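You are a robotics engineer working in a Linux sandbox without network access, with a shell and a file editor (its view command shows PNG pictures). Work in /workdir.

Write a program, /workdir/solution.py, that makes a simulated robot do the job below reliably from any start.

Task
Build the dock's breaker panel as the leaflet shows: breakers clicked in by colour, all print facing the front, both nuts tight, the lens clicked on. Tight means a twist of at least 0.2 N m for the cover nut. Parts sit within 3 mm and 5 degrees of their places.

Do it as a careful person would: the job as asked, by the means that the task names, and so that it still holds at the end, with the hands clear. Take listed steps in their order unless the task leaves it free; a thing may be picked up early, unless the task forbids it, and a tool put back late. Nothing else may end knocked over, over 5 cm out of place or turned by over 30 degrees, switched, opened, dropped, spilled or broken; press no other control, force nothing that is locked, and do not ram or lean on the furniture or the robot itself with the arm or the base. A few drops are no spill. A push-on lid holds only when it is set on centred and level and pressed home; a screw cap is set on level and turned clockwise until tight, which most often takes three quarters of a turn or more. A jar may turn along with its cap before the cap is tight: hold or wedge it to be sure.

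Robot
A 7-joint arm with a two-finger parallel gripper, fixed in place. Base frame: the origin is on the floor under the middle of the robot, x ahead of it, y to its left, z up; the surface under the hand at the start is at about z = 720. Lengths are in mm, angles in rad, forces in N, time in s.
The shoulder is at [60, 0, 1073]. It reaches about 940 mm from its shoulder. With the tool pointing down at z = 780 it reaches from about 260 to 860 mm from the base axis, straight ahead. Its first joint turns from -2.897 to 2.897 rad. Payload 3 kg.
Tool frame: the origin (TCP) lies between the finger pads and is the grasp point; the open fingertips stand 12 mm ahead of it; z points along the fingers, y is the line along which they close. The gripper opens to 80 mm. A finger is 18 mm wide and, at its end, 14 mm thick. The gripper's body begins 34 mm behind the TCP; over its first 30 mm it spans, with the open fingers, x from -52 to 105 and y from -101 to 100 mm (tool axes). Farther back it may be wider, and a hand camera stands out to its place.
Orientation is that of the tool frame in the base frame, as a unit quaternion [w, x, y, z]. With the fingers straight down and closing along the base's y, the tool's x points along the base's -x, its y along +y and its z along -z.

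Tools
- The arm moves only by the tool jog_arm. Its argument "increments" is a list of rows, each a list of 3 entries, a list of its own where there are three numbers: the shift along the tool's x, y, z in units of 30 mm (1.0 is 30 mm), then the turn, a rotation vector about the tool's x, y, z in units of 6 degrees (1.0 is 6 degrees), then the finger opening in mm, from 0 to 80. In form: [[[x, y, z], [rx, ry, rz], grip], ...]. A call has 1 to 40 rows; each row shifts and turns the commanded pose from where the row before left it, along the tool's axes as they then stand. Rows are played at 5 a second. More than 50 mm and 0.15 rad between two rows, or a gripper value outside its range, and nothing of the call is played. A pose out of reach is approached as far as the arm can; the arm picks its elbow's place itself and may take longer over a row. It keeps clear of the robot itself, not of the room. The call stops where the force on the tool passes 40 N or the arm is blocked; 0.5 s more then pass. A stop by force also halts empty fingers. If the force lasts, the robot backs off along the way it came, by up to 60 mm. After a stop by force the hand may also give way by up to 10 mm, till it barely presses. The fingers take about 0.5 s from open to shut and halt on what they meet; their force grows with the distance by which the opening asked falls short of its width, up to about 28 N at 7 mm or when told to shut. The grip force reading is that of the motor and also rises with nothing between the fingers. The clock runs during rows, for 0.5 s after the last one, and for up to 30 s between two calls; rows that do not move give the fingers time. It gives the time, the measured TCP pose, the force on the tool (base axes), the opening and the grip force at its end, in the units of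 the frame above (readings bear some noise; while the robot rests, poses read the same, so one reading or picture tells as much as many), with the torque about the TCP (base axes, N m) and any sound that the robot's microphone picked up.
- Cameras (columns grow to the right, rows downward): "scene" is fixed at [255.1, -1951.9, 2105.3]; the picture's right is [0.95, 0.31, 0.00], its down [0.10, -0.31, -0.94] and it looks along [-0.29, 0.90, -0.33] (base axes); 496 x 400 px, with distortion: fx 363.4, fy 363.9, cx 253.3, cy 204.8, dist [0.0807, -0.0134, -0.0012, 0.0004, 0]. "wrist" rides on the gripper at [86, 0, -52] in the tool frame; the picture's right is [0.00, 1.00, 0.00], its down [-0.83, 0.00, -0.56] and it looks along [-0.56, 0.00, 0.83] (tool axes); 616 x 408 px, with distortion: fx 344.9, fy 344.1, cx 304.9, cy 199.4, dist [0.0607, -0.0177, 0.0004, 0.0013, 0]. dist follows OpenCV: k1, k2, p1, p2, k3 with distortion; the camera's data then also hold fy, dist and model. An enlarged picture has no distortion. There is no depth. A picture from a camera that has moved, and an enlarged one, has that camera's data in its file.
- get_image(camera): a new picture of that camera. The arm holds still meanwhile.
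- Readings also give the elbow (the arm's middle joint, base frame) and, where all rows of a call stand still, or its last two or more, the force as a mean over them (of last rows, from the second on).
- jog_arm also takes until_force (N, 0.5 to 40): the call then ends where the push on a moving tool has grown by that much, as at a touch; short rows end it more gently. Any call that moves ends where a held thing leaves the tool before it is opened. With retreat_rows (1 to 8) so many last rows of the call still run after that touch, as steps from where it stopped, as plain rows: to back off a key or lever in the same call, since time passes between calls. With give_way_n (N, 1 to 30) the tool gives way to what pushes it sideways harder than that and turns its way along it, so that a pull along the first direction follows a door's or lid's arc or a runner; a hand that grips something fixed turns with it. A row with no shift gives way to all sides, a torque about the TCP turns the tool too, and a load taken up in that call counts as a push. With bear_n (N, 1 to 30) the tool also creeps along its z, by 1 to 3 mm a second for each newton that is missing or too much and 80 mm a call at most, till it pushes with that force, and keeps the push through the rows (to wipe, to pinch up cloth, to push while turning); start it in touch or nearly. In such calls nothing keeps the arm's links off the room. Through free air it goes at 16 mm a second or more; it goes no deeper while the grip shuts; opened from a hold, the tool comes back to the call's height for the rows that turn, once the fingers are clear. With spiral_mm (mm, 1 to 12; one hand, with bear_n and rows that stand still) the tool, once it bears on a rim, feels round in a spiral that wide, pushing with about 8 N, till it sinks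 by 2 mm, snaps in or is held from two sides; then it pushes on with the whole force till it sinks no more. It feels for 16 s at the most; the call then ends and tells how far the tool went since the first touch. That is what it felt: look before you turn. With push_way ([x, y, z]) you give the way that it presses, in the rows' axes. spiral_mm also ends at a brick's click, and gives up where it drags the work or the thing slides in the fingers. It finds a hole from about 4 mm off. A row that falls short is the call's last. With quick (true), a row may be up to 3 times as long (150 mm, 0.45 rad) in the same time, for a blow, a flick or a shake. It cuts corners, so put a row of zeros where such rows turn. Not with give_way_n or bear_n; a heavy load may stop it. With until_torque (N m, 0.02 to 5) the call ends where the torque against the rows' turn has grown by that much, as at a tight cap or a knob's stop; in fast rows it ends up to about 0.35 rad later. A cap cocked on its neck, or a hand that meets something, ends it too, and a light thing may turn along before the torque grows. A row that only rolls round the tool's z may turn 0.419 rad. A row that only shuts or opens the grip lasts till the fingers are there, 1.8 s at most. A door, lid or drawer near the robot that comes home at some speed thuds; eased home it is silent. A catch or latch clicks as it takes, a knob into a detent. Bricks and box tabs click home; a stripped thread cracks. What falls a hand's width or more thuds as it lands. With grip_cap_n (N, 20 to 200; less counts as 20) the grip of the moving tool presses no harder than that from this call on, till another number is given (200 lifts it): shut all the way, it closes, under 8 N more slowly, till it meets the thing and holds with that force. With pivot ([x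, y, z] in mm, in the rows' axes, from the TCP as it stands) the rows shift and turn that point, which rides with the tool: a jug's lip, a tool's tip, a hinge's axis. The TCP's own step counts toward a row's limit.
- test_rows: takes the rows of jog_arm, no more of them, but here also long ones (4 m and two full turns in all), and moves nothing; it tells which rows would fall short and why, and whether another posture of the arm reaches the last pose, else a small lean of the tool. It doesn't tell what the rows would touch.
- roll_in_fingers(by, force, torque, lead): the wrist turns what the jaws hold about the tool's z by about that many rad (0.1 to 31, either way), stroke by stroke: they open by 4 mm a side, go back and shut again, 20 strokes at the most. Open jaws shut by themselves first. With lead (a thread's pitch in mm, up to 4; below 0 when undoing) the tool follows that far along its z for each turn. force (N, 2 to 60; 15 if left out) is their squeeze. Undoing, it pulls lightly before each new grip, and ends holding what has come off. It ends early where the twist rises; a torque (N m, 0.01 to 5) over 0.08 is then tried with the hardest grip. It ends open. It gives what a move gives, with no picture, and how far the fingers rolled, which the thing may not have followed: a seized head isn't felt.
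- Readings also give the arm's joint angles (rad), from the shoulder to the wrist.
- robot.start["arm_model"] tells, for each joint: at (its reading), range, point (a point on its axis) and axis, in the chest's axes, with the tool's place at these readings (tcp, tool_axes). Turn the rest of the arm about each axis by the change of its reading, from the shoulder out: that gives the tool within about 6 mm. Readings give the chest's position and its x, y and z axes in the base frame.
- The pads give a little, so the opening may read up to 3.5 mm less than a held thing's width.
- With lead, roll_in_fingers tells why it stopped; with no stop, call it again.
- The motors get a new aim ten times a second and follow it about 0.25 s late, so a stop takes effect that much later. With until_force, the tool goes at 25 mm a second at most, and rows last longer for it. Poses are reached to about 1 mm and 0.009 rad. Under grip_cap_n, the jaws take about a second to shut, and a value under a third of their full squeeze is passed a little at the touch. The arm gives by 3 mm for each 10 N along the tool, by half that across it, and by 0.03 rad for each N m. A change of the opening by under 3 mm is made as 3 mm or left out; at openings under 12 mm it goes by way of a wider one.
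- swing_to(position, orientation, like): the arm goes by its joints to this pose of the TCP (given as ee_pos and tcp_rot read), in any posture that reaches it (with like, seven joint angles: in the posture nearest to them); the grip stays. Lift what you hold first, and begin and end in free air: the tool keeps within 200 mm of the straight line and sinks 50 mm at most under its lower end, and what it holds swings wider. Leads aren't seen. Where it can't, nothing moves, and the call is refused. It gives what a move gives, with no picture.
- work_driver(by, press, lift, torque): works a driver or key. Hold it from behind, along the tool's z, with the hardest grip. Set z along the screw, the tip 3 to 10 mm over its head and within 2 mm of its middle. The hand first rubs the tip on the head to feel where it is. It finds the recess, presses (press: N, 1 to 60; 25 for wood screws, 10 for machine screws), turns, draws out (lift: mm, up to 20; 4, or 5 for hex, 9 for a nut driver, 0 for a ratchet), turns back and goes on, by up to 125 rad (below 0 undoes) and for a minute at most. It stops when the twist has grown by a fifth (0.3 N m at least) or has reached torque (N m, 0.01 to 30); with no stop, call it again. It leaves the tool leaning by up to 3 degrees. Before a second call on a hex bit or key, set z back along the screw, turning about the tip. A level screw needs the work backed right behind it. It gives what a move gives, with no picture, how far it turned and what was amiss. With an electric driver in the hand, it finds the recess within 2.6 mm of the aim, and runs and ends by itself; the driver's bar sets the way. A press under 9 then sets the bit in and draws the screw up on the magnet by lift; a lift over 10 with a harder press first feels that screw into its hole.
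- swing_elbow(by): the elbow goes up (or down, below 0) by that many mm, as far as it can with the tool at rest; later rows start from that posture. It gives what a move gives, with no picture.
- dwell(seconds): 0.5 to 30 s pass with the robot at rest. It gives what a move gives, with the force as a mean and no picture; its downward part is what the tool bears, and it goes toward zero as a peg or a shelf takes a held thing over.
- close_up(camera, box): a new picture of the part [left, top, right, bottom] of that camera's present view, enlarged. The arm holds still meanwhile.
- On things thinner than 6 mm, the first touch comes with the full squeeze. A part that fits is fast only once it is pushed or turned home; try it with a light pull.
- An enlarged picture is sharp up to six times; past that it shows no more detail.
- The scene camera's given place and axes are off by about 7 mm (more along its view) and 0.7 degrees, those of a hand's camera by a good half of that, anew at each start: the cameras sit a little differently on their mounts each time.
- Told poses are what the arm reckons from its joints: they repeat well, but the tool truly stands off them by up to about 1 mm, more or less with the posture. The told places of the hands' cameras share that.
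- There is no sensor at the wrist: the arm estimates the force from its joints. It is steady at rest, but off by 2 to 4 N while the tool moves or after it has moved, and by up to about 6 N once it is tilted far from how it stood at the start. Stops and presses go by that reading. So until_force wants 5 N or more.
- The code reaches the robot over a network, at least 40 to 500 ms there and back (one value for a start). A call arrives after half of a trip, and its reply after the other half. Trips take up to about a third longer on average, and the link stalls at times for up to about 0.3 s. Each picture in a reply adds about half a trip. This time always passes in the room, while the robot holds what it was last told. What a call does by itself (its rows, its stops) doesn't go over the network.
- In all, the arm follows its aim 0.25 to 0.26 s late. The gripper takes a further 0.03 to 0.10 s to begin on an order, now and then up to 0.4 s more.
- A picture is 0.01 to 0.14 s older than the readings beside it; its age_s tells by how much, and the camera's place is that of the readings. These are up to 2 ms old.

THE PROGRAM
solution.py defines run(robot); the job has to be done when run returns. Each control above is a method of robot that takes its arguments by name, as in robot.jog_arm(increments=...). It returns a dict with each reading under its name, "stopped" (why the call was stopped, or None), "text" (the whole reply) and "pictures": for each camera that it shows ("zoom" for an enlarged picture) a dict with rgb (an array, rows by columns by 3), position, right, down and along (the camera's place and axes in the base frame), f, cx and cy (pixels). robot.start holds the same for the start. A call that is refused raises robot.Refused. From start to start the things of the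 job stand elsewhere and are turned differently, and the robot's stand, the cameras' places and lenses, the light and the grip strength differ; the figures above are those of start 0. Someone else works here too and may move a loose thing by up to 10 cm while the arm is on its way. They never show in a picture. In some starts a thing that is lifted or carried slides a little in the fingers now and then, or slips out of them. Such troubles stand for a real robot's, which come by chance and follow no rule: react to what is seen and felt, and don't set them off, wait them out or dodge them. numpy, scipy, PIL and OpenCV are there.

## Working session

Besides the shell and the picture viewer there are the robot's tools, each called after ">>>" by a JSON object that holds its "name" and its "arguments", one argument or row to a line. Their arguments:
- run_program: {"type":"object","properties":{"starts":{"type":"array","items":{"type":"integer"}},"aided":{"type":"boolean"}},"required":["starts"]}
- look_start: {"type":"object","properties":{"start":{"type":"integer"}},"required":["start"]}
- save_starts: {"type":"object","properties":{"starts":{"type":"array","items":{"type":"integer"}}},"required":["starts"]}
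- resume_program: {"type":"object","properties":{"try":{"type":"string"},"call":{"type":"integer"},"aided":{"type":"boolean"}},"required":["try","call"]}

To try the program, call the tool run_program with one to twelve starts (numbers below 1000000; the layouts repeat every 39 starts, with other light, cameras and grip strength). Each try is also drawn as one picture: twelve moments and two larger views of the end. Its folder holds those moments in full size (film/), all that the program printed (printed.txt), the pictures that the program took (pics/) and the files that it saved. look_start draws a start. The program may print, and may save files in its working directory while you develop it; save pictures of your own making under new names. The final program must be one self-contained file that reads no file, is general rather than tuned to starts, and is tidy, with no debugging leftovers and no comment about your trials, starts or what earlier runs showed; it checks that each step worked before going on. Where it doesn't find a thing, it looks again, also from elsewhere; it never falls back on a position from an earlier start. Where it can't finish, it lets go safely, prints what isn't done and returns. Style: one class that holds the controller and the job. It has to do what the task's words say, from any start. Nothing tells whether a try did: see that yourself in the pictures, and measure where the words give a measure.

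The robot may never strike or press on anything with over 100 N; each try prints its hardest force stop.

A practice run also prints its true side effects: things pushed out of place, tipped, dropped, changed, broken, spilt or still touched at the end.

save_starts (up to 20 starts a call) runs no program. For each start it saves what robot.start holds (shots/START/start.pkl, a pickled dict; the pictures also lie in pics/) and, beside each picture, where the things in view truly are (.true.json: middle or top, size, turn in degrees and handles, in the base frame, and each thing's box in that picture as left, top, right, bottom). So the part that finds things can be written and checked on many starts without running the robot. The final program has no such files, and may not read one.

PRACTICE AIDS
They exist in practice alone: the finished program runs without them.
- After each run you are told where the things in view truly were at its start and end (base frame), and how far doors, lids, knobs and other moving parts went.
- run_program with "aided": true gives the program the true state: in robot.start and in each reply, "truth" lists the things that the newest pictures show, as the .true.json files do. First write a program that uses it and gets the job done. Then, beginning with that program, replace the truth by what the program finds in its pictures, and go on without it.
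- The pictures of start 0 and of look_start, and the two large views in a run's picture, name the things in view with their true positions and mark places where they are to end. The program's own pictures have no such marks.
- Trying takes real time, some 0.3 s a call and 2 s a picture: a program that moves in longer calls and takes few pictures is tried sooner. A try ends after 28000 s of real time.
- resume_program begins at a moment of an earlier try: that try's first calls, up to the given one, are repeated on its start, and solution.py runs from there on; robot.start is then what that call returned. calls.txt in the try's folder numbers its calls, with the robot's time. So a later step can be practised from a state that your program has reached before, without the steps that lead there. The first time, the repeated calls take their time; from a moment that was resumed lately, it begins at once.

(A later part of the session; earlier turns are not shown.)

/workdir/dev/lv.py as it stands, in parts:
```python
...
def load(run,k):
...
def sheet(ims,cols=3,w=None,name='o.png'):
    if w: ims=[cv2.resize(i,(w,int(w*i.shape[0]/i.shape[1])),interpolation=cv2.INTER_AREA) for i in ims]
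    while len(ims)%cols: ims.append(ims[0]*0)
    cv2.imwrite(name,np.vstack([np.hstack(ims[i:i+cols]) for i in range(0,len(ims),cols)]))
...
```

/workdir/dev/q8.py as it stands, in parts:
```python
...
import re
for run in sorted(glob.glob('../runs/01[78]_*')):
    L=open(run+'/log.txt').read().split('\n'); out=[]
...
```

```bash
cd /workdir/dev; cat src/f_job.py
```

```text
# ---------------------------------------------------------------- the job

HOVER = 80.0
TIGHT = 0.2
SURVEY = [(-290, 0), (-150, -90), (-150, 90), (70, -40), (280, -20)]


def expect(condition, mishap):
    if not condition:
        raise InterruptedError(mishap)


class PanelBuilder:
    """Drives the robot and builds the panel.

    A mishap that can be mended raises InterruptedError, and the part's step is
    begun anew from what is then known. A step that can't be done raises RuntimeError.
    """

    def __init__(self, robot):
        self.robot, self.arm, self.parts = robot, make_arm(robot.start), make_parts()
        self.to_do = [name for name in self.parts if name != 'case']
        self.board = None
        self.places = {}  # the poses of the case and of the loose parts
        self.doubts = {}  # the things that have to be looked for, each with the point to begin at
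        self.load = None  # what the fingers hold
        self.mount, self.cast = np.eye(4), np.array([0.05, -0.06, 0])
        self.asked, self.snapped = 80.0, False
        self.read(robot.start)

    # ---- moving

    def read(self, reply):
        """Takes in the readings, notices a slip, and tells why the call was stopped."""
        self.reply, self.opening = reply, reply['opening']
        self.tool = pose(reply['ee_pos'], Rotation.from_quat(np.roll(reply['tcp_rot'], -1)).as_matrix())
        self.snapped |= 'snap' in str(reply.get('heard'))
        if self.load and self.opening < self.load.width - 5:
            self.doubts[self.load.name], self.load = self.tool[:3, 3], None
            self.asked = max(self.opening, 12.0)
            raise InterruptedError('it slipped out of the fingers')
        return reply.get('stopped')

    def move(self, target, stride=25, **options):
        rows = rows_between(self.tool, target, self.asked, stride)
        return self.read(self.robot.jog_arm(increments=rows, **options))

    def feel(self, target, force=8, stride=5):
        """Moves slowly to a pose and tells whether it got there; a touch ends the move."""
        for _ in range(4):
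            before = self.tool
            self.move(target, stride, until_force=force)
            if gap_between(self.tool, target)[0] < 2:
                return True
            if gap_between(self.tool, before)[0] < 2:
                break
        return False

    def rise(self):
        if self.tool[2, 3] < BOARD_Z + HOVER + 20:
            above = self.tool
            self.move(shift(z=18) @ above, 6)
            self.move(shift(z=HOVER) @ above)

    def stand(self, rows, **options):
        still = [[0, 0, 0], [0, 0, 0], self.asked]
        return self.read(self.robot.jog_arm(increments=[still] * rows, **options))

    def press(self, force, rows, **options):
        """Pushes straight down."""
        return self.stand(rows, bear_n=force, push_way=list(-self.tool[2, :3]), **options)

    def grip(self, opening):
        self.asked = float(opening)
        self.stand(1)

    def swing(self, target, joints):
        orientation = np.roll(Rotation.from_matrix(target[:3, :3]).as_quat(), 1)
        self.read(self.robot.swing_to(position=list(target[:3, 3]), orientation=list(orientation),
                                      like=list(joints)))
        expect(gap_between(self.tool, target)[0] < 20, 'the arm was held up')

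    def travel(self, target):
        """Goes to a pose in free air: up as far as the map demands, across by the joints, and down."""
        points = hand_points(max(self.opening, self.asked))
        if self.load:
            points = np.r_[points, carry(self.load.held, self.parts[self.load.name].shape.edges)]
        chart = self.board is not None and make_map(self.board, self.things())
        for level in range(810, 1050, 15):
            ends = np.array([shift(z=max(0, level - end[2, 3])) @ end for end in (self.tool, target)])
            first, last = postures(self.arm, ends)[0]
            way = np.linspace(first, last, 31)
            if not chart or headroom(chart, links(self.arm, way)[0], points, WIDE).min() > 20:
                break
        if level > self.tool[2, 3] + 1:
            self.move(ends[0])
        try:
            self.swing(ends[1], last)
        except self.robot.Refused:
            for joints in way[6::6]:
                self.swing(links(self.arm, joints[None])[0][0], joints)
        if level > target[2, 3] + 1:
            self.move(target)

    # ---- looking

    def things(self, *apart_from):
        """The shapes and poses of all that is known to stand on the table."""
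        return [(self.parts[name].shape, frame) for name, frame in self.places.items()
                if name not in apart_from]

    def look(self, distance):
        rows, columns = self.robot.start['pictures']['wrist']['rgb'].shape[:2]
        picture = self.robot.close_up(camera='wrist', box=[0, 0, columns, rows])['pictures']['zoom']
        view = make_view(picture, distance, self.cast)
        hand = inverse(view.told @ self.mount) @ self.tool
        for body in finger_solids(self.opening):
            mask_out(view, carry(hand, np.r_[body.low, body.high]), 1.0 if self.load else 3.0)
        return view

    def look_at(self, point, distance, elevation, heading):
        """A view of a point from as near to that way as the arm can hold the camera."""
        bearing = np.degrees(np.arctan2(point[1], point[0]))
        ways = sorted(((around, up) for around in range(-120, 240, 15) for up in range(50, 105, 5)),
                      key=lambda way: abs(wrap(way[0] - heading)) / 30 + abs(way[1] - elevation) / 4)
        tools = np.array([shift(*point) @ turn('z', bearing + around) @ turn('y', up - 55.8) @ FINGERS_DOWN
                          @ pose(axes=CAMERA[:3, :3]) @ shift(z=-distance) @ inverse(CAMERA)
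                          for around, up in ways])
        usable = postures(self.arm, tools)[1] > 0.2
        if self.board is not None:
            usable &= headroom(make_map(self.board, self.things()), tools, hand_points(80), WIDE) > 30
        if self.asked < 80:
            self.grip(80)
        if usable.any():
            self.travel(tools[usable.argmax()])
        return self.look(distance)

    def survey(self, elevation=90, heading=150):
        return [self.look_at((self.board @ shift(*at))[:3, 3], 370, elevation, heading) for at in SURVEY]

    def find_case(self):
        """Looks round for the case, then calibrates the camera on it. Gives views of the board."""
        part = self.parts['case']
        for bearing in (15, 50, -20, 85, -55, 15):
            middle = turn('z', bearing) @ shift(640, 0, BOARD_Z)
            view = self.look_at(middle[:3, 3], 520, 75, 0)
            score, case = locate([view], self.mount, part, grid(middle, -350, 350, -500, 500, 5))
            if score < FAINT:
                continue
            self.board = self.places['case'] = case
            self.cast = colour_cast([view], self.mount, part.shape, case)
            views = [self.look_at(case[:3, 3], *way)
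                     for way in ((240, 56, 0), (260, 85, 90), (230, 70, 180), (240, 56, -90))]
            views += self.survey()
            finds = [locate([view], self.mount, part, grid(case, -40, 40, -85, -25, 4)) for view in views]
            good = [k for k, (score, _) in enumerate(finds) if score > FOUND]
            if len(good) > 3:
                self.board, self.mount = calibrate([views[k] for k in good], part.shape,
                                                   [finds[k][1] for k in good])
                self.places['case'] = self.board
                return views[4:]
        raise RuntimeError('the case is not to be seen')

    def ground(self, name, around=None, radius=0, on_things=False):
        """Points of the bare table and board, or on top of other things, where a part may rest."""
        points = grid(self.board, -500, 500, -260, 182, 3)
        if around is not None:
            points = points[np.linalg.norm(points[:, :2] - around[:2], axis=1) < radius]
        bare = height_at(make_map(self.board, []), points)
        chart = make_map(self.board, self.things(name))
        points[:, 2] = height_at(chart, points, ROOMY if on_things else SNUG)
        points = points[(points[:, 2] > bare) == on_things]
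        return points + 10 * UP * (name == 'cover' and not on_things)

    def spot(self, name, views, ground, hint=None, least=FOUND):
        """Looks for a thing in some views, and notes where it is if it shows."""
        part, others = self.parts[name], self.things(name)
        score, frame = locate(views, self.mount, part, ground, others, make_map(self.board, others), hint)
        if score > least:
            self.places[name] = frame if hint is None else nearest_twin(part, frame, hint)
            self.doubts.pop(name, None)
        return score > least

    def review(self, views):
        """Puts those things in doubt that should show in the views where they were, but don't."""
        for name, frame in self.places.items():
            form, others = self.parts[name].shape, self.things(name)
            open_views = [view for view in views
                          if in_sight(view, self.mount, form, frame, form.spots, others).mean() > 0.25]
            if open_views:
                frame, _ = fit(open_views, self.mount, form, frame, (2, 2, 1, 0.2, 0.2, 2), (2, 1.2, 0.8), others)
                if agreement(open_views, self.mount, form, frame, others) < GONE:
                    self.doubts.setdefault(name, middle_of(form, frame))

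    def inspect(self, name, point, hint):
        """Looks for a thing round a point, from close by and from two sides."""
        size = np.ptp(self.parts[name].shape.corners[:, 0])
        point = np.r_[point[:2], BOARD_Z + 10]
        views = [self.look_at(point, 190 + 0.6 * size, *way) for way in ((85, 150), (62, 60))]
        found = any(self.spot(name, views, self.ground(name, point, 170, on_things), hint, SURE)
                    for on_things in (False, True))
        self.review(views)
        return found

    def search(self, name):
        """Looks for a thing round its last place, then wherever views of the whole table suggest."""
        part = self.parts[name]
        if self.doubts[name] is not None and self.inspect(name, self.doubts[name], self.places.get(name)):
            return
        self.places.pop(name, None)
        for way in ((90, 150), (70, 30), (70, -90)):
            views, decoys = self.survey(*way), []
            self.review(views)
            for on_things in (False, False, False, True, True):
                score, frame = locate(views, self.mount, part, self.ground(name, on_things=on_things),
                                      self.things(name) + decoys, make_map(self.board, self.things(name)))
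                if score > FAINT:
                    if self.inspect(name, middle_of(part.shape, frame), frame):
                        return
                    decoys.append((part.shape, frame))
        del self.doubts[name]

    def clear_doubts(self, name):
        """Looks for all things in doubt. The case and the part in turn have to be found."""
        if name not in self.places:
            self.doubts.setdefault(name, None)
        for _ in range(2 * len(self.parts)):
            if self.doubts:
                self.search(next(iter(self.doubts)))
        for needed in ('case', name):
            if needed not in self.places:
                raise RuntimeError(f'the {needed} is not to be seen')

    def track_case(self, view):
        """Refines the case's pose and tells whether the view bears it out."""
        form, others = self.parts['case'].shape, self.things('case')
        if self.load:
            others.append((self.parts[self.load.name].shape, self.tool @ self.load.held))
        case, _ = fit([view], self.mount, form, self.places['case'], (3, 3, 0.4, 0.05, 0.05, 1),
                      (3, 2, 1.2, 0.8, 0.5), others)
        seen = agreement([view], self.mount, form, case, others) > FOUND
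        if seen:
            self.places['case'] = case
        else:
            self.doubts['case'] = case[:3, 3]
        return seen

    def track_load(self, view):
        """Refines the held part's pose in the hand and tells whether the view bears it out."""
        score, held = locate_held(view, self.mount, self.parts[self.load.name], self.tool, self.load.held,
                                  self.things())
        if score > FOUND:
            self.load = self.load._replace(held=held)
        return score > FOUND

    # ---- picking and placing

    def next_move(self, name, whim):
        for tight in (False, True):
            move = plan(self.arm, self.board, self.things(name), self.places['case'], self.parts[name],
                        self.places[name], whim, tight)
            if move:
                return move
        self.doubts[name] = middle_of(self.parts[name].shape, self.places[name])
        raise InterruptedError('no grasp reaches it')

    def pick(self, name, move):
        """Takes a part, after a last look."""
        part, expected = self.parts[name], self.places[name]
        middle = middle_of(part.shape, expected)
        self.asked = float(move.opening)
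        self.travel(shift(z=HOVER) @ expected @ move.pick)
        self.stand(1)
        view, self.doubts[name] = self.look(160), middle
        self.spot(name, [view], self.ground(name, middle, 70 if name == 'cover' else 30), expected)
        self.review([view])
        target = self.places[name] @ move.pick
        far, turned = gap_between(target, expected @ move.pick)
        room = headroom(make_map(self.board, self.things()), target, hand_points(move.opening), SNUG)
        expect(not self.doubts and far < 10 and turned < 16 and room > 0.5, 'things are not where they were')
        self.doubts[name] = middle
        self.move(shift(z=40) @ target)
        expect(self.feel(shift(z=10) @ target) and self.feel(target), 'the fingers met something')
        self.grip(0)
        if not -4 < self.opening - move.width < 2.5:
            self.grip(move.opening)
            raise InterruptedError('the fingers missed it')
        del self.doubts[name]
        self.load = Load(name, inverse(move.hold), move.width, self.places.pop(name))
        self.rise()

    def release(self):
        """Opens as far as there is room, and rises."""
        load, self.load = self.load, None
        roomy = headroom(make_map(self.board, self.things()), self.tool, hand_points(load.width + 11), SNUG)
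        self.places[load.name] = self.tool @ load.held
        self.grip(min(load.width + 11 if roomy > 0 else self.opening + 3.5, 80))
        self.rise()

    def set_down(self, goal):
        self.travel(shift(z=45) @ goal @ inverse(self.load.held))
        tracked = self.track_load(self.look(110))
        target, name = goal @ inverse(self.load.held), self.load.name
        self.feel(shift(z=12) @ target)
        self.move(shift(z=-2) @ target, 2, until_force=6)
        self.release()
        self.places[name] = goal
        if not tracked:
            self.doubts[name] = goal[:3, 3]

    def height_over(self, seat):
        return (inverse(self.places['case'] @ seat) @ self.tool @ self.load.held)[2, 3]

    def aim(self, seat):
        """The tool's pose with the held part in its seat, by a new picture."""
        view = self.look(120)
        expect(self.track_load(view), 'it has shifted in the fingers')
        expect(self.track_case(view), 'the case is not where it was')
        return self.places['case'] @ seat @ inverse(self.load.held)

    def insert(self, seat):
        """Puts the held part into a seat of the case."""
        self.travel(shift(z=60) @ self.places['case'] @ seat @ inverse(self.load.held))
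        for berth in (1.5, 2.5, 3.5, 4.5):
            if self.approach(seat, berth) and self.enter(seat):
                return
            self.feel(shift(z=25) @ self.tool)
        raise InterruptedError('it does not find its way in')

    def approach(self, seat, berth):
        """Brings the held part to just over its seat, giving its neighbour on the left a berth."""
        entry, target = self.parts[self.load.name].entry, self.aim(seat)
        aside = shift(*berth * self.places['case'][:3, 0]) @ target
        self.move(shift(z=max(self.height_over(seat) - 10, entry + 9)) @ aside, 5)
        return self.feel(shift(z=entry + 9) @ aside) and self.feel(shift(z=entry + 6) @ target)

    def enter(self, seat):
        """Feels for the way in and presses home. Tells whether the part clicked or shows deep enough."""
        part, target = self.parts[self.load.name], self.aim(seat)
        for height in (4, 2):
            self.move(shift(z=part.entry + height) @ target, 1)
        self.move(shift(z=part.stop - 6) @ target, 2, until_force=6)
        if part.fixing == 'click' and not self.snapped:
            self.press(15, 8)
        caught = not self.snapped and self.height_over(seat) > part.stop + 2.3
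        if caught:
            self.press(10, 5, spiral_mm=2.5)
        if part.fixing != 'click':
            self.aim(seat)
            return self.height_over(seat) < part.stop + 2.3
        if caught and not self.snapped:
            upright = self.aim(seat)
            self.move(shift(z=self.height_over(seat)) @ upright, 1)
        for force in (22, 30):
            if not self.snapped and self.height_over(seat) < part.stop + 3:
                self.press(force, 10)
        return self.snapped

    def check(self, name):
        """Sees by a new picture where a part is that has just been let go."""
        part, view = self.parts[name], self.look(150)
        self.track_case(view)
        score, self.places[name] = settle([view], self.mount, part, self.places[name], self.things(name),
                                          make_map(self.board, self.things(name)))
        if score < FAINT:
            self.doubts[name] = self.places[name][:3, 3]

    def sits(self, name, height=0.0):
        """Whether a part is known to be in its seat, or no farther over it than that."""
        part, seat = self.parts[name], self.places['case'] @ self.parts[name].seat
        off = inverse(seat) @ nearest_twin(part, self.places[name], seat)
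        lift = (carry(off, part.shape.corners) - part.shape.corners)[:, 2].max()
        return (name not in self.doubts and np.hypot(*off[:2, 3]) < 3 and lift < height + 2.5
                and gap_between(off, np.eye(4))[1] < 20)

    def tighten(self, name):
        """Runs a nut down its stud till the twist has stopped the fingers twice running."""
        seat = self.places['case'] @ self.parts[name].seat
        tools = seat @ alike(self.parts[name]) @ shift(z=18) @ FINGERS_DOWN
        joints, room = postures(self.arm, tools)
        target = tools[np.argmin(np.abs(joints[:, 6] + 1.5) + 9 * (room < 0.08))]
        self.grip(40)
        self.travel(shift(z=50) @ target)
        self.move(shift(z=20) @ target)
        self.feel(shift(z=6) @ target)
        stops = 0
        for _ in range(9):
            if stops < 2:
                self.feel(target @ turn('z', yaw_of(target) - yaw_of(self.tool)))
                stopped = self.read(self.robot.roll_in_fingers(by=12.5, force=40, torque=1.75 * TIGHT, lead=1))
                stops = stops + 1 if stopped else 0
        self.rise()
        expect(stops == 2, 'it does not get tight')
        self.places[name] = seat

    def advance(self, name, whim):
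        """Makes one move with a part; tells whether the part is done with by it."""
        part, self.snapped = self.parts[name], False
        self.rise()
        if self.load:
            self.set_down(self.load.origin)
        self.clear_doubts(name)
        if part.fixing == 'click' or not self.sits(name, part.stop):
            move = self.next_move(name, whim)
            self.pick(name, move)
            if not move.seating:
                self.set_down(move.goal)
                return False
            self.insert(inverse(self.places['case']) @ move.goal)
            self.release()
            self.check(name)
        if part.fixing == 'thread' and self.sits(name, part.stop):
            self.tighten(name)
            self.check(name)
        if not (self.snapped or self.sits(name)):
            self.doubts[name] = self.places[name][:3, 3]
            raise InterruptedError('it is not in its seat')
        return True

    def install(self, name):
        mishaps = 0
        for _ in range(30):
            try:
                if self.advance(name, whim=0.5 * mishaps):
                    self.parts['case'] = with_part(self.parts['case'], self.parts[name])
                    del self.places[name]
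                    self.doubts.pop(name, None)
                    return
            except InterruptedError as mishap:
                mishaps += 1
                print(f'Beginning anew with the {name}: {mishap}.')
        raise RuntimeError(f'the {name} does not go in')

    def build(self):
        try:
            views = self.find_case()
            for name in sorted(self.to_do, key=lambda name: (name != 'cover', 'bar' in name)):
                seen = self.spot(name, views, self.ground(name), least=FAINT)
                self.doubts[name] = middle_of(self.parts[name].shape, self.places[name]) if seen else None
            while self.to_do:
                self.install(self.to_do[0])
                self.to_do.pop(0)
            print('The panel is built.')
        except (RuntimeError, InterruptedError, self.robot.Refused) as trouble:
            print(f'Stopped: {trouble}. Not done: {", ".join(self.to_do)}.')
        self.leave()

    def leave(self):
        """Puts back what the hand still holds, and takes the hand clear."""
        with suppress(InterruptedError, self.robot.Refused):
            self.rise()
            if self.load:
                self.set_down(self.load.origin)
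            self.move(shift(z=40) @ self.tool)


def run(robot):
    PanelBuilder(robot).build()
```

```bash
cd /workdir/dev; cat log.py drop.py mk.sh lv.py com.py t2.py drops.py; ls; ls ../runs | tail -30
```

```text
# ================================================= development only
import pickle as _pk, time as _tm, traceback as _tb
np.set_printoptions(precision=2, suppress=True, linewidth=200)
_L = open('log.txt', 'w'); _S = dict(depth=0, views=0, b=None)
def _log(*a):
    print('  ' * _S['depth'] + ' '.join(map(str, a)), file=_L, flush=True)
def _vec(T): return np.r_[T[:3, 3], Rotation.from_matrix(T[:3, :3]).as_rotvec(degrees=True)]
def _loc(T):
    b = _S['b']
    if T is None: return None
    L = inverse(b.board) @ T if b.board is not None else T
    return '(%.1f %.1f %.1f y%.1f t%.1f)' % (*L[:3, 3], yaw_of(L), np.degrees(np.arccos(np.clip(L[2, 2], -1, 1))))
def _short(x):
    if isinstance(x, Move): return 'Move(w%.0f o%.0f seat=%s goal%s)' % (x.width, x.opening, x.seating, _loc(x.goal))
    if isinstance(x, np.ndarray) and x.shape == (4, 4): return _loc(x)
    if isinstance(x, (str, bool, int, float, type(None), np.bool_)): return str(x)[:60]
    return ''
def _wrap(name):
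    f = getattr(PanelBuilder, name)
    def g(self, *a, **k):
        _S['b'] = self; _log(name, *map(_short, a), 't=%.0f' % self.reply['t'], 'cpu=%.0f' % _tm.process_time()); _S['depth'] += 1
        try: r = f(self, *a, **k)
        except (InterruptedError, RuntimeError) as e: _log('!!!', name, e); raise
        finally: _S['depth'] -= 1
        if r is not None and not isinstance(r, list): _log('  ->', name, _short(r))
        return r
    setattr(PanelBuilder, name, g)
for _n in 'find_case search inspect next_move pick release set_down insert approach enter tighten install'.split(): _wrap(_n)
_read = PanelBuilder.read
def _read2(self, reply):
    r = reply.get('stopped'); _S['b'] = self
    try: return _read(self, reply)
    finally:
        if r or reply.get('heard'): _log('!', (r or '').split('; the commanded')[0][:130].replace('the force on the tool changed by as much as was asked', 'touch'), reply.get('heard', ''), _loc(self.tool), 'op', self.opening, reply.get('the tool went since the first touch', ''), reply.get('fingers rolled', ''))
PanelBuilder.read = _read2
_look = PanelBuilder.look
def _look2(self, distance):
    v = _look(self, distance); _S['views'] += 1; _S['last'] = v
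    rgb = _S.pop('pic')
    _pk.dump(dict(picture=dict(rgb, rgb=cv2.imencode('.png', rgb['rgb'])[1]), distance=distance, cast=self.cast, tool=self.tool, opening=self.opening, mount=self.mount, places=dict(self.places), board=self.board,
                  carried=self.load and self.load.name, held=self.load and self.load.held, to_do=list(self.to_do), truth=_S.pop('truth', None)), open('v%03d.pkl' % _S['views'], 'wb'))
    return v
PanelBuilder.look = _look2
_mv = make_view
def make_view(picture, distance, cast):
    _S['pic'] = picture; return _mv(picture, distance, cast)
_locate = locate
def locate(views, mount, part, ground, others=(), chart=None, hint=None):
    s, T = _locate(views, mount, part, ground, others, chart, hint); b = _S['b']
    n = [k for k, p in b.parts.items() if p is part]
    _log('v%d' % _S['views'], 'locate', n[0], '%.2f' % s, _loc(T), '' if hint is None or T is None else 'moved %.1f %.0f' % gap_between(nearest_twin(part, T, hint), hint)); return s, T
_lh = locate_held
def locate_held(view, mount, part, tool, held, others):
    s, H = _lh(view, mount, part, tool, held, others); P = shift(z=4)
    _log('v%d' % _S['views'], 'held %.2f' % s, _vec(inverse(P) @ H @ inverse(held) @ P)); return s, H
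_tc = PanelBuilder.track_case
def _tc2(self, view):
    r = _tc(self, view); C = self.places['case']
    o = self.things('case') + ([(self.parts[self.load.name].shape, self.tool @ self.load.held)] if self.load else [])
    _log('v%d' % _S['views'], 'case %.2f' % agreement([view], self.mount, self.parts['case'].shape, C, o), _loc(C), r); return r
PanelBuilder.track_case = _tc2
_rv = PanelBuilder.review
def _rv2(self, views):
    d = set(self.doubts); _rv(self, views)
    for n in set(self.doubts) - d: _log('v%d' % _S['views'], '!!! doubt', n, '%.2f' % agreement(views, self.mount, self.parts[n].shape, self.places[n], self.things(n)))
PanelBuilder.review = _rv2
_ho = PanelBuilder.height_over
def _ho2(self, seat):
    h = _ho(self, seat); m = '  over ' + str(_vec(inverse(self.places['case'] @ seat) @ self.tool @ self.load.held))
    if m != _S.get('m') and h < 20: _log(m)
    _S['m'] = m; return h
PanelBuilder.height_over = _ho2
_is = PanelBuilder.check
def _is2(self, name):
    _is(self, name); p = self.parts[name]; S = self.places['case'] @ p.seat; off = inverse(S) @ nearest_twin(p, self.places[name], S)
    _log('  off seat', _vec(off), 'lift %.1f' % (carry(off, p.shape.corners) - p.shape.corners)[:, 2].max(), '%.2f' % agreement([_S['last']], self.mount, p.shape, self.places[name], self.things(name)))
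PanelBuilder.check = _is2
_cal = calibrate
def calibrate(views, form, frames):
    F, m = _cal(views, form, frames); _log('calibrate', len(views), _vec(m), F[:3, 3], yaw_of(F), 'cast', _S['b'].cast); return F, m
def run(robot):
    try: PanelBuilder(robot).build()
    except Exception: _log(_tb.format_exc()); print(_tb.format_exc()[-600:])

# ---- stress harness
_R = dict(rng=None, n={}, moved=False)
_sw = PanelBuilder.swing
def _sw2(self, target, joints):
    if _R['rng'] is None: _R['rng'] = np.random.default_rng(int(self.robot.start['pictures']['wrist']['rgb'].sum()) % 100000)
    r = _R['rng']
    if self.load and _R['n'].get(self.load.name, 0) < 1 and r.random() < _P(self.load.name):
        _R['n'][self.load.name] = 1; f = r.random(); last = np.array(joints); first = np.array(self.reply['joint angles'])
        _sw(self, links(self.arm, (first + f * (last - first))[None])[0][0], first + f * (last - first))
        d = unit(self.tool[:3, :3].T @ ((target[:3, 3] - self.tool[:3, 3]) * (1, 1, 0))) * r.uniform(0, .6)
        _log('DROP', self.load.name, 'f=%.2f' % f, _loc(self.tool @ self.load.held)); w = min(80, self.load.width + 6)
        self.robot.jog_arm(increments=[[list(d), [0, 0, 0], 0], [list(d), [0, 0, 0], w], [list(d), [0, 0, 0], w], [list(d), [0, 0, 0], w]])
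        self.robot.jog_arm(increments=[[[0, 0, 0], [0, 0, 0], w]] * 3)
        self.read(self.robot.jog_arm(increments=[[[0, 0, 0], [0, 0, 0], 0]]))
    return _sw(self, target, joints)
PanelBuilder.swing = _sw2
def _P(name): return 0.35 if 'breaker' in name or 'surge' in name else 0.8
def _tight(self, name): self.snapped = True
PanelBuilder.tighten = _tight
_inst = PanelBuilder.install
def _inst2(self, name):
    r = _R['rng']
    if not _R['moved'] and r.random() < 0.1:
        _R['moved'] = True; C = self.places['case']; a = r.uniform(0, 6.28)
        self.places['case'] = shift(50 * np.cos(a), 50 * np.sin(a)) @ C @ turn('z', r.uniform(-10, 10)); _log('FAKE case moved')
    try: _inst(self, name)
    except RuntimeError as e: print('FAILED', name, e); self.leave()
PanelBuilder.install = _inst2
_nm = PanelBuilder.next_move
def _nm2(self, name, whim):
    if whim > 3.2: raise RuntimeError('too many mishaps')
    return _nm(self, name, whim)
PanelBuilder.next_move = _nm2
#!/bin/bash
cd /workdir/dev; cat src/*.py $@ > ../solution.py
from com import *
def load(run,k):
    d=pickle.load(open(f'{run}/v{k:03d}.pkl','rb'))
    p=dict(d['picture']); p['rgb']=cv2.imdecode(p['rgb'],1)
    v=make_view(p,d['distance'],d['cast'])
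    for body in finger_solids(d['opening']):
        hand=inverse(v.told@d['mount'])@d['tool']
        mask_out(v,carry(hand,np.r_[body.low,body.high]),1.0 if d['carried'] else 3.0)
    d['rgb']=p['rgb']
    return v,d
def sheet(ims,cols=3,w=None,name='o.png'):
    if w: ims=[cv2.resize(i,(w,int(w*i.shape[0]/i.shape[1])),interpolation=cv2.INTER_AREA) for i in ims]
    while len(ims)%cols: ims.append(ims[0]*0)
    cv2.imwrite(name,np.vstack([np.hstack(ims[i:i+cols]) for i in range(0,len(ims),cols)]))
if __name__=='__main__':
    run=sys.argv[1]; ks=eval(sys.argv[2]); ims=[]
    for k in ks:
        v,d=load(run,k); im=d['rgb'][...,::-1].copy(); cv2.putText(im,str(k),(5,25),0,0.9,(0,0,255),2); ims.append(im)
    print(ims[0].shape)
    sheet(ims,int(sys.argv[3]) if len(sys.argv)>3 else 3,int(sys.argv[4]) if len(sys.argv)>4 else 600)
import pickle,glob,time,sys
exec(compile(''.join(open(f).read() for f in sorted(glob.glob('/workdir/dev/src/*.py'))),'/workdir/solution.py','exec'))
np.set_printoptions(precision=2,suppress=True,linewidth=200)
K=make_parts()
def undist(P):
    if 'dist' in P:
        K=np.array([[P['f'],0,P['cx']],[0,P['fy'],P['cy']],[0,0,1]]); K2=K.copy(); K2[1,1]=P['f']
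        P=dict(P,rgb=cv2.undistort(P['rgb'],K,P['dist'],None,K2)); del P['dist']
    return P
def vec(T): return np.r_[T[:3,3],Rotation.from_matrix(T[:3,:3]).as_rotvec(degrees=True)]
def overlay(v,mount,items,scale=1):
    im=np.clip((v.image/16)**2-4,0,255).astype('u1')[...,::-1].copy(); im[v.clear==0]//=2
    im=cv2.resize(im,None,fx=scale,fy=scale,interpolation=cv2.INTER_CUBIC)
    for form,T in items:
        m=edges_in_sight(v,mount,form,T,())
        for x,y in np.int32((pixels(v,carry(inverse(v.told@mount)@T,form.edges[m]))+.5)*scale): im[y,x]=(255,0,255)
    return im
from lv import *
def panel(d):
    c=K['case']
    for n in K:
        if n!='case' and n not in d['to_do']: c=with_part(c,K[n])
    return c
if __name__=='__main__':
  run=sys.argv[1]; ims=[]
  for k in eval(sys.argv[2]):
    v,d=load(run,k); n=d['carried']; C=panel(d); it=[]
    if n:
        s,H=locate_held(v,d['mount'],K[n],d['tool'],d['held'],[(C.shape,d['places']['case'])]); it=[(K[n].shape,d['tool']@H)]
        for f in (edge_matches,paint_matches):
            g,w,x=f(v,d['mount'],*it[0],[(C.shape,d['places']['case'])]); print(k,{(list(PAINTS)[i] if f is paint_matches else int(i)):(round(w[g==i].sum()),round(float(np.average(x[g==i],weights=w[g==i])),2)) for i in np.unique(g)})
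    oth=it+[]
    F,_=fit([v],d['mount'],C.shape,d['places']['case'],(3,3,.4,.05,.05,1),(3,2,1.2,.8,.5),oth)
    S=3; im=cv2.resize(d['rgb'][...,::-1],None,fx=S,fy=S,interpolation=cv2.INTER_CUBIC)
    for (form,T),o,col in [((C.shape,F),oth,(0,255,0))]+[(x,(),(255,0,255)) for x in it]:
        m=edges_in_sight(v,d['mount'],form,T,o)
        for x,y in np.int32((pixels(v,carry(inverse(v.told@d['mount'])@T,form.edges[m]))+.5)*S): cv2.circle(im,(int(x),int(y)),2,col,-1)
    ims.append(im[:,450:1400] if len(sys.argv)<4 else im)
  sheet(ims,2,900)
import sys,glob,re
for f in sorted(glob.glob(f'/workdir/runs/{sys.argv[1]}*/log.txt')):
    L=open(f).read().split('\n'); v=0
    for i,l in enumerate(L):
        m=re.match(r'\s*v(\d+) ',l)
        if m: v=int(m[1])
        if 'DROP' in l or 'left the tool' in l and not any('DROP' in x for x in L[i-2:i]):
            loc=[x.strip() for x in L[i+1:i+9] if ' locate ' in x][:2]
            print(f.split('start')[1][:3],l.strip()[:70].replace('the held thing left the tool','REAL'),'=>',' || '.join(re.sub(r'locate \w+( \w+)? (?=\d)','',x) for x in loc))
base.py
com.py
drop.py
drops.py
exp1.py
exp2.py
exp_base.py
g1.pkl
g1.py
g2.pkl
g2.py
g3.pkl
g3.py
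g4.py
g5.py
geo.py
kin.py
log.py
lv.py
mk.sh
mont.py
mp.py
o.png
o2.png
q1.py
q2.py
q3.py
q4.py
q5.py
q6.py
q7.py
q8.py
src
src_018
src_old
t1.py
t2.py
t3.py
t4.py
t5.py
t_cal.py
t_cam.py
t_col.py
t_dbg.py
t_leaf.py
t_leaf2.py
t_loc.py
t_plan.py
tab.py
vis0.py
x_foot.py
z1.py
008_start34
008_start38
009_start28
010_start28
011_start28
012_start28
013_start28
014_start28
015_start28
016_start28
017_start28
017_start3
018_start40
018_start41
018_start54
018_start60
018_start61
018_start62
018_start68
018_start69
019_start40
020_start40
021_start62
022_start62
023_start100
023_start101
023_start102
023_start103
023_start104
023_start105
```

```bash
cd /workdir/dev; python drops.py 023; python drops.py 018; python drops.py 017
```

```text
100 DROP main breaker f=0.90 (-85.8 8.4 66.2 y6.2 t0.1) => v37 0.28 (-53.2 161.3 55.1 y-166.9 t169.9) || v37 0.15 (-11.7 -76.1 37.6 y91.2 t0.4)
100 DROP surge module f=0.64 (-263.9 -163.1 44.2 y-119.3 t32.4) => v55 0.72 (-311.8 -165.4 3.8 y-123.8 t90.4)
100 DROP green breaker f=0.73 (6.6 18.9 79.9 y-0.0 t0.2) => v79 0.13 (4.8 88.3 -1.1 y44.2 t4.5) || v79 0.13 (41.4 47.1 48.0 y94.0 t89.9)
100 DROP neutral bar f=0.66 (163.4 10.5 76.4 y-20.5 t0.3) => v104 0.35 (13.9 -99.5 0.0 y179.9 t0.5) || v104 0.50 (155.0 16.0 29.5 y-41.5 t85.3)
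100 ! REAL  (396.6 -193.6 82.2 y-91.6 t180.0) op 0 => v120 0.57 (393.8 -190.8 -8.9 y88.1 t0.9)
100 DROP cover f=0.19 (223.7 63.0 92.1 y-0.0 t0.1) => v129 0.25 (207.0 67.7 10.7 y-3.8 t0.4) || v129 0.09 (197.7 4.0 18.3 y-163.6 t0.2)
100 DROP front nut f=0.24 (186.6 -39.5 83.8 y56.8 t0.2) => v149 0.62 (173.1 -40.7 0.1 y55.4 t0.1)
100 DROP back nut f=0.82 (151.0 42.3 95.6 y13.2 t1.0) => v161 0.33 (253.3 134.7 0.1 y64.2 t0.1) || v161 0.22 (225.3 185.2 -4.3 y42.4 t1.8)
100 DROP lens f=0.38 (105.1 -1.7 87.4 y41.3 t0.2) => v225 0.35 (88.2 178.9 9.2 y-90.4 t74.4) || v225 0.39 (-82.1 -48.2 66.8 y-25.3 t90.0)
101 DROP surge module f=0.52 (-306.0 -160.6 84.9 y41.8 t90.2) => v41 0.62 (-339.0 -179.3 4.2 y67.2 t90.2)
101 ! REAL  (148.6 -75.1 127.5 y-73.2 t179.9) op 0 => v58 0.63 (210.2 -67.1 39.7 y125.0 t132.4)
101 DROP yellow breaker f=0.01 (326.3 -191.0 93.3 y29.7 t88.8) => v67 0.54 (219.3 -76.8 0.4 y-136.8 t0.3)
101 ! stopped in row 3: REAL  (-195.5 25.5 65.1 y1 => v80 0.57 (-194.1 25.8 0.8 y0.5 t0.2)
101 DROP neutral bar f=0.25 (-278.8 120.7 74.5 y57.2 t2.4) => v92 0.50 (-254.7 116.5 -0.1 y57.4 t0.5)
101 DROP cover f=0.87 (32.9 19.0 96.6 y-0.0 t0.0) => v112 0.19 (26.3 30.7 10.5 y0.3 t0.3) || v112 0.15 (19.8 31.5 36.6 y5.3 t0.0)
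101 DROP front nut f=0.99 (-97.4 -52.1 99.2 y1.4 t0.4) => v141 0.28 (-125.6 -69.9 12.1 y-90.0 t77.5) || v141 0.16 (-115.0 -41.5 49.6 y-89.9 t89.8)
101 DROP back nut f=0.66 (170.9 22.1 92.0 y15.5 t0.1) => v175 0.29 (196.4 27.2 0.3 y48.7 t0.1) || v175 0.24 (232.9 178.9 0.3 y47.5 t0.0)
101 DROP lens f=0.63 (46.2 33.3 92.4 y145.0 t1.5) => v209 0.31 (201.6 26.4 0.4 y80.9 t0.0) || v209 0.22 (73.2 156.1 26.7 y-65.1 t166.1)
102 DROP red breaker f=0.22 (-264.0 -38.9 81.3 y0.3 t0.3) => v74 0.55 (-305.5 -21.2 12.7 y-87.2 t90.0)
102 DROP yellow breaker f=0.73 (-386.6 -129.2 79.6 y53.3 t90.3) => v85 0.65 (-402.2 -158.5 4.3 y40.9 t91.7)
102 ! REAL  (-14.6 122.0 97.6 y-91.0 t174.5) op 8. => v105 0.70 (-15.1 124.8 -0.4 y177.4 t0.3)
102 ! stopped in row 3: REAL  (-15.2 125.3 35.1 y- => v108 0.67 (-15.5 125.4 -0.3 y177.7 t0.2)
102 DROP neutral bar f=0.80 (-61.8 77.4 72.6 y177.7 t1.1) => v116 0.80 (-5.2 -90.4 -3.5 y1.5 t89.3)
102 DROP cover f=0.66 (88.5 40.2 94.3 y0.1 t0.1) => v150 0.20 (91.5 46.4 10.5 y-0.0 t0.3) || v150 0.12 (101.1 25.9 36.3 y14.8 t0.0)
102 DROP front nut f=0.36 (139.0 -35.0 87.6 y28.7 t0.4) => v168 0.32 (96.4 132.1 -0.0 y29.0 t0.0) || v168 0.22 (110.7 70.5 35.9 y58.4 t0.0)
102 DROP back nut f=0.78 (162.5 38.6 94.4 y16.7 t0.2) => v202 0.49 (147.7 44.6 0.2 y50.8 t0.1)
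102 DROP lens f=0.83 (165.1 -34.6 75.9 y76.7 t0.2) => v253 0.74 (299.3 -186.8 2.6 y-146.9 t90.0)
103 DROP surge module f=0.77 (-248.0 51.4 175.7 y-73.3 t63.0) => v41 0.17 (-127.6 178.4 -8.9 y-89.8 t0.1) || v41 0.20 (-126.8 177.5 0.2 y-90.0 t0.2)
103 DROP red breaker f=0.58 (-145.4 -4.9 79.9 y-0.2 t0.2) => v63 0.60 (-140.7 -3.9 13.0 y-99.5 t90.0)
103 DROP yellow breaker f=0.01 (-254.6 25.4 80.2 y1.0 t0.7) => v76 0.65 (-216.9 80.9 11.7 y162.7 t89.7)
103 DROP blue breaker f=0.25 (-13.7 36.6 79.2 y6.5 t0.2) => v88 0.49 (0.2 1.0 -1.1 y0.0 t0.1) moved 50.3 8 || v90 0.00 None
103 DROP green breaker f=0.65 (-20.1 22.8 80.2 y-9.9 t0.3) => v108 0.16 (52.3 -74.9 -0.3 y83.8 t0.1) || v108 0.19 (63.6 -86.7 73.3 y3.5 t132.7)
103 DROP neutral bar f=0.48 (-161.3 103.0 76.1 y94.5 t0.3) => v131 0.48 (-140.8 99.2 -1.1 y94.5 t0.2)
103 DROP cover f=0.98 (275.8 61.6 77.6 y0.1 t0.1) => v148 0.50 (0.3 1.2 -0.5 y0.0 t0.1) moved 0.5 0 || v150 0.70 (292.7 56.5 9.4 y0.3 t0.1)
103 DROP back nut f=0.51 (189.2 3.0 89.7 y37.1 t0.3) => v190 0.21 (239.7 167.7 0.2 y69.0 t0.1) || v190 0.64 (181.7 6.6 13.1 y66.6 t0.2)
103 DROP lens f=0.40 (88.5 2.1 87.4 y60.3 t0.1) => v199 0.21 (104.4 173.7 -3.3 y53.2 t2.6) || v199 0.50 (-94.8 -55.3 54.6 y72.0 t0.0)
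104 ! stopped in row 4: REAL  (-194.6 -67.4 65.9 y => v48 0.63 (-193.7 -68.9 1.2 y-0.1 t0.4)
104 ! stopped in row 3: REAL  (-258.6 25.8 65.4 y0 => v59 0.56 (-257.2 24.9 1.2 y1.5 t0.4)
104 DROP blue breaker f=0.60 (48.5 14.9 112.5 y32.7 t77.4) => v67 0.00 None || v67 0.00 None
104 ! stopped in row 3: REAL  (-193.7 24.5 126.9 y => v85 0.49 (-192.5 25.8 0.5 y0.2 t0.3)
104 DROP green breaker f=0.92 (56.8 7.3 82.1 y0.0 t0.1) => v94 0.00 None || v94 0.00 None
104 DROP ground bar f=0.18 (-167.0 121.4 80.6 y56.0 t0.1) => v112 0.78 (-153.3 107.4 0.6 y55.8 t0.6)
104 DROP cover f=0.32 (168.0 52.7 92.6 y0.7 t0.3) => v135 0.25 (155.0 57.4 10.5 y-6.0 t0.2) || v135 0.09 (210.7 1.6 17.9 y175.9 t0.3)
104 DROP back nut f=0.58 (185.3 11.1 90.8 y19.0 t0.1) => v161 0.25 (232.9 52.8 0.9 y47.8 t0.1) || v161 0.25 (216.4 181.1 14.5 y11.1 t94.8)
104 DROP lens f=0.98 (-87.8 53.3 99.8 y1.5 t0.2) => v212 0.19 (-128.9 -81.7 11.9 y48.0 t90.1) || v212 0.30 (-104.5 -56.0 55.9 y38.6 t0.0)
105 DROP main breaker f=1.00 (-63.5 -0.3 64.6 y-0.2 t0.2) => v37 0.17 (-17.4 -96.4 49.2 y-179.2 t179.6) || v37 0.16 (29.5 171.8 0.1 y0.5 t0.5)
105 DROP surge module f=0.15 (-168.4 -12.0 165.3 y-103.8 t83.9) => v55 0.56 (-146.7 115.0 12.7 y121.8 t89.6)
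105 DROP red breaker f=0.97 (-11.6 1.2 79.7 y0.1 t0.2) => v70 0.00 None || v70 0.00 None
105 ! REAL  (-161.6 -28.6 126.1 y-131.9 t179.8) op => v90 0.50 (-199.3 -41.6 0.3 y60.9 t0.4)
105 DROP yellow breaker f=0.40 (-113.4 -15.8 80.2 y36.6 t0.4) => v93 0.68 (-152.7 -36.1 12.3 y-174.4 t90.1)
105 ! stopped in row 3: REAL  (-169.5 -43.8 95.1 y => v96 0.65 (-154.1 -37.6 12.3 y18.8 t89.7)
105 ! REAL  (-249.0 -64.4 126.1 y72.6 t179.7) op 0 => v103 0.29 (-213.7 2.9 19.8 y89.5 t97.8) || v103 0.18 (-205.2 3.8 36.1 y62.8 t90.1)
105 ! stopped in row 4: REAL  (-399.8 -175.0 55.7  => v133 0.51 (-398.2 -174.2 -8.8 y126.1 t0.3)
105 DROP blue breaker f=0.41 (-240.2 -58.5 81.8 y75.1 t0.2) => v136 0.47 (-238.0 -57.9 0.1 y74.4 t0.4)
105 DROP green breaker f=0.50 (-345.7 -47.8 85.7 y57.9 t89.8) => v166 0.64 (-348.0 -50.4 12.8 y-63.8 t90.4)
105 DROP ground bar f=0.78 (-38.1 -5.1 74.1 y19.4 t0.2) => v177 0.23 (14.7 -77.8 5.8 y0.0 t89.9) || v177 0.23 (30.3 -82.2 33.8 y180.0 t5.5)
105 DROP neutral bar f=0.88 (-35.4 73.6 73.0 y13.6 t0.1) => v204 0.38 (21.0 -94.4 -0.1 y179.9 t0.3) || v204 0.18 (9.8 -71.3 36.1 y166.9 t0.1)
105 DROP cover f=0.54 (150.6 47.4 94.6 y-4.2 t0.2) => v253 0.24 (136.9 50.4 10.8 y-11.5 t0.5) || v253 0.16 (-3.3 -6.7 37.3 y-179.9 t0.5)
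54/ ! REAL  (122.6 -143.2 83.7 y43.9 t172.4) op 0. => v47 0.47 (114.4 -146.0 33.1 y2.6 t175.3)
60/ ! REAL  (-297.3 -99.9 144.0 y-122.2 t140.8) op => v43 0.64 (-337.8 -164.1 3.1 y179.0 t90.0)
60/ ! stopped in row 4: REAL  (-194.6 24.5 64.4 y- => v72 0.61 (-194.4 21.9 -0.2 y-0.6 t0.4)
60/ ! REAL  (-275.1 -54.6 91.2 y-142.7 t179.5) op  => v86 0.53 (-322.7 -45.3 14.2 y38.7 t179.3)
60/ ! stopped in row 3: REAL  (-358.7 -74.2 95.8 y => v89 0.49 (-324.2 -95.3 5.8 y-147.8 t90.4)
60/ ! REAL  (399.7 -200.5 83.0 y-99.3 t144.3) op 0 => v95 0.55 (342.4 -187.9 -3.0 y-100.9 t90.6)
3/l ! stopped in row 1: REAL  (240.8 -177.0 61.2 y => v53 0.58 (229.3 -186.6 2.9 y-74.2 t89.7)
```

```bash
cd /workdir/dev; cat > ms.py <<'E'
from lv import *
ims=[]
for s,k in eval(sys.argv[1]):
    run=glob.glob(f'../runs/*_start{s}')[-1] if isinstance(s,int) else '../runs/'+s
    v,d=load(run,k); im=d['rgb'][...,::-1].copy(); cv2.putText(im,f'{s}/{k}',(5,25),0,0.9,(0,0,255),2); ims.append(im)
sheet(ims,int(sys.argv[2]) if len(sys.argv)>2 else 3,int(sys.argv[3]) if len(sys.argv)>3 else 600)
print(ims[0].shape)
E
python ms.py "[(100,36),(100,37),(100,78),(100,79),(103,87),(103,88),(103,107),(103,108),(104,66),(104,67),(104,93),(104,94),(105,36),(105,37),(105,69),(105,70)]" 4 500
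```

```text
(411, 616, 3)
```

View /workdir/dev/o.png

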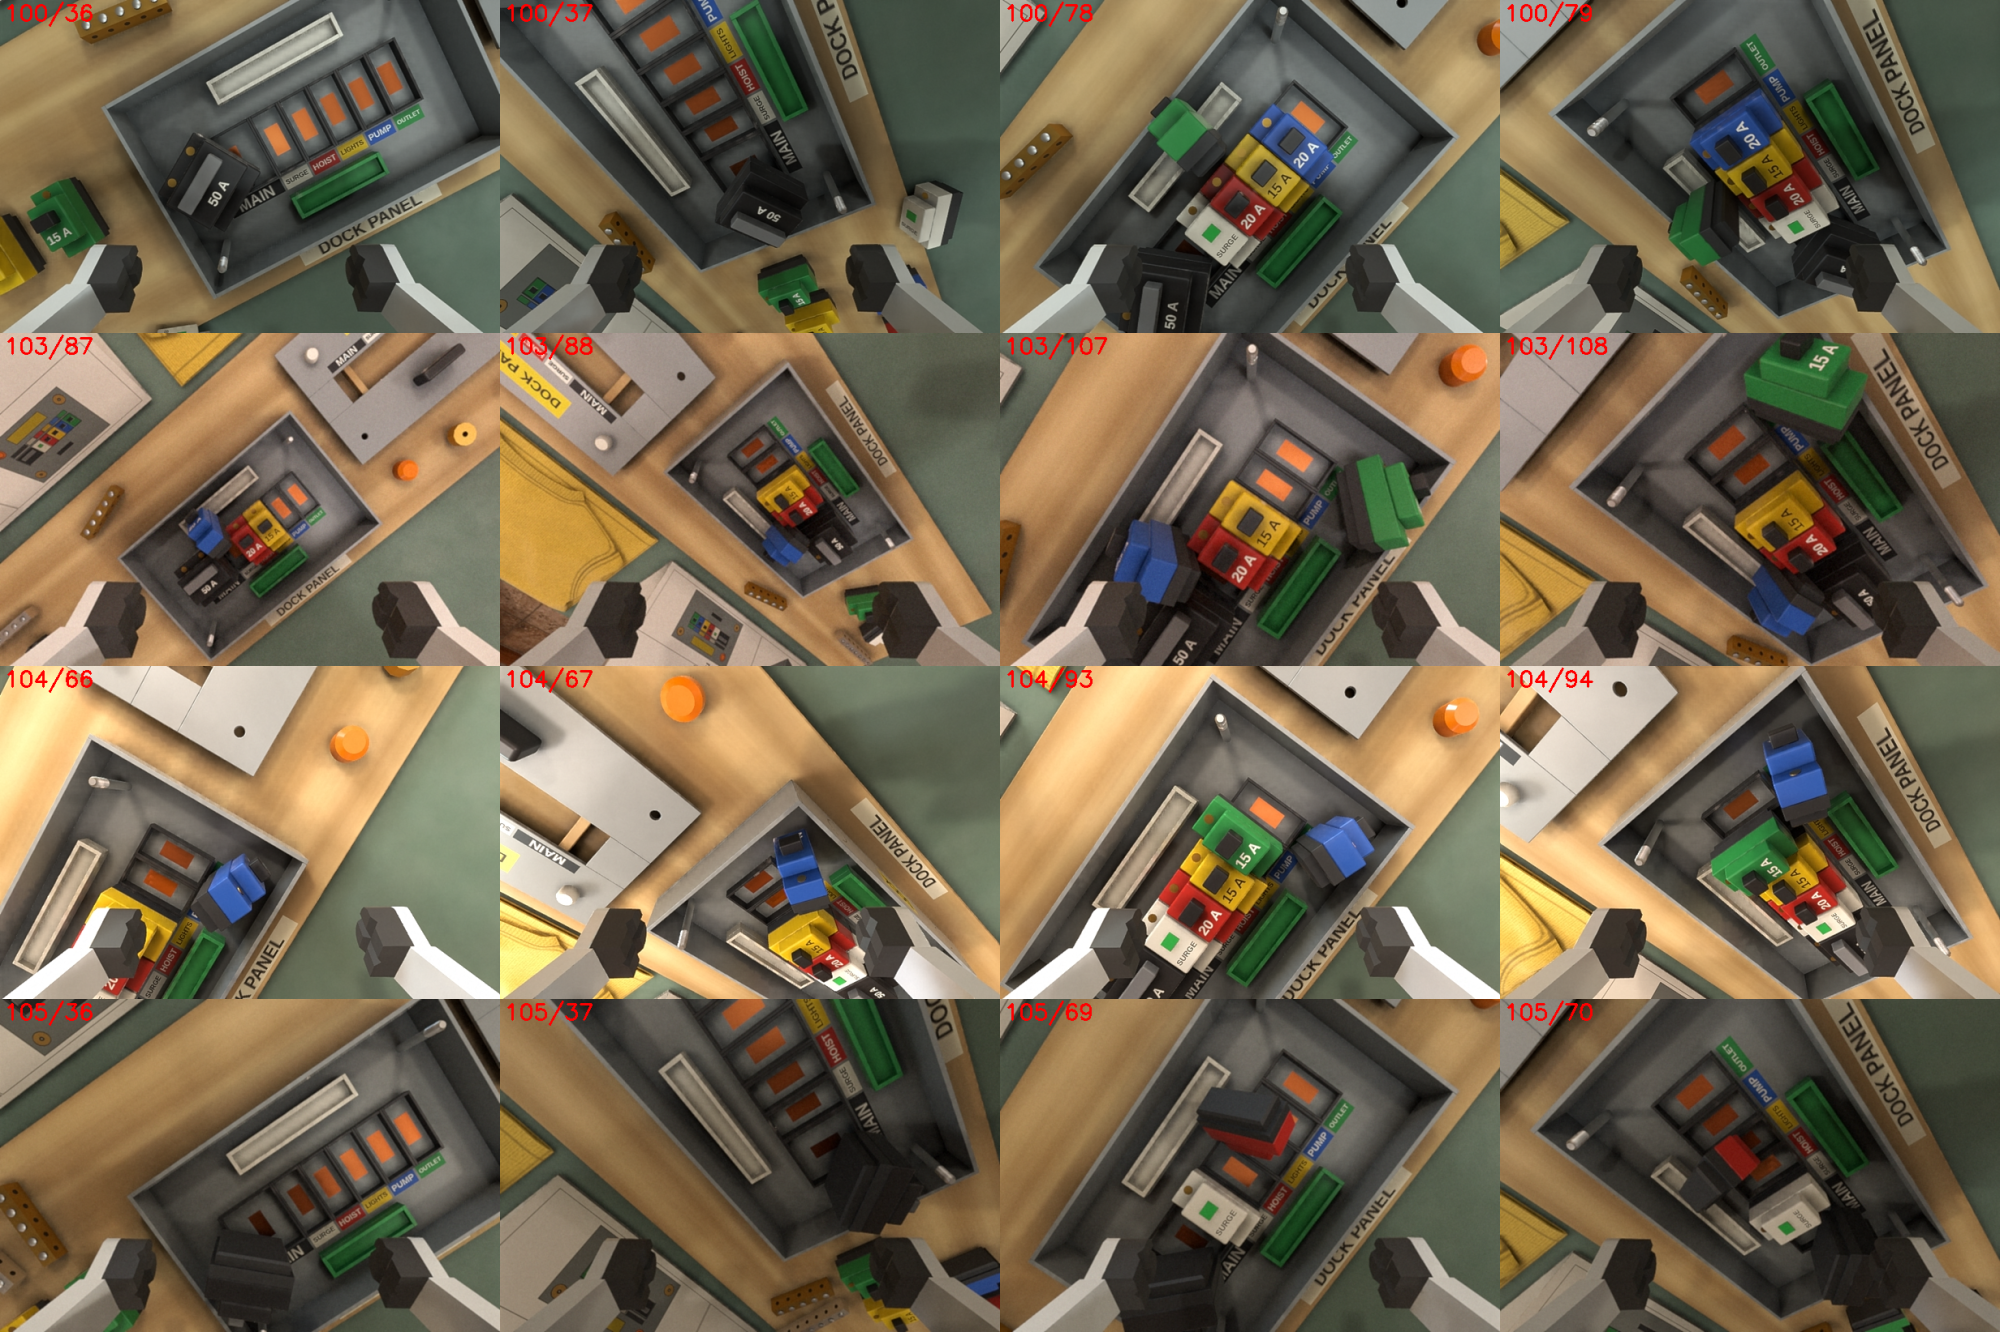

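```bash
cd /workdir/dev; python ms.py "[(100,103),(100,128),(100,129),(101,111),(101,112),(102,115),(102,149),(102,150),(103,40),(103,41),(103,198),(104,134),(105,102),(105,176),(105,203),(105,252)]" 4 500
```

```text
(411, 616, 3)
```

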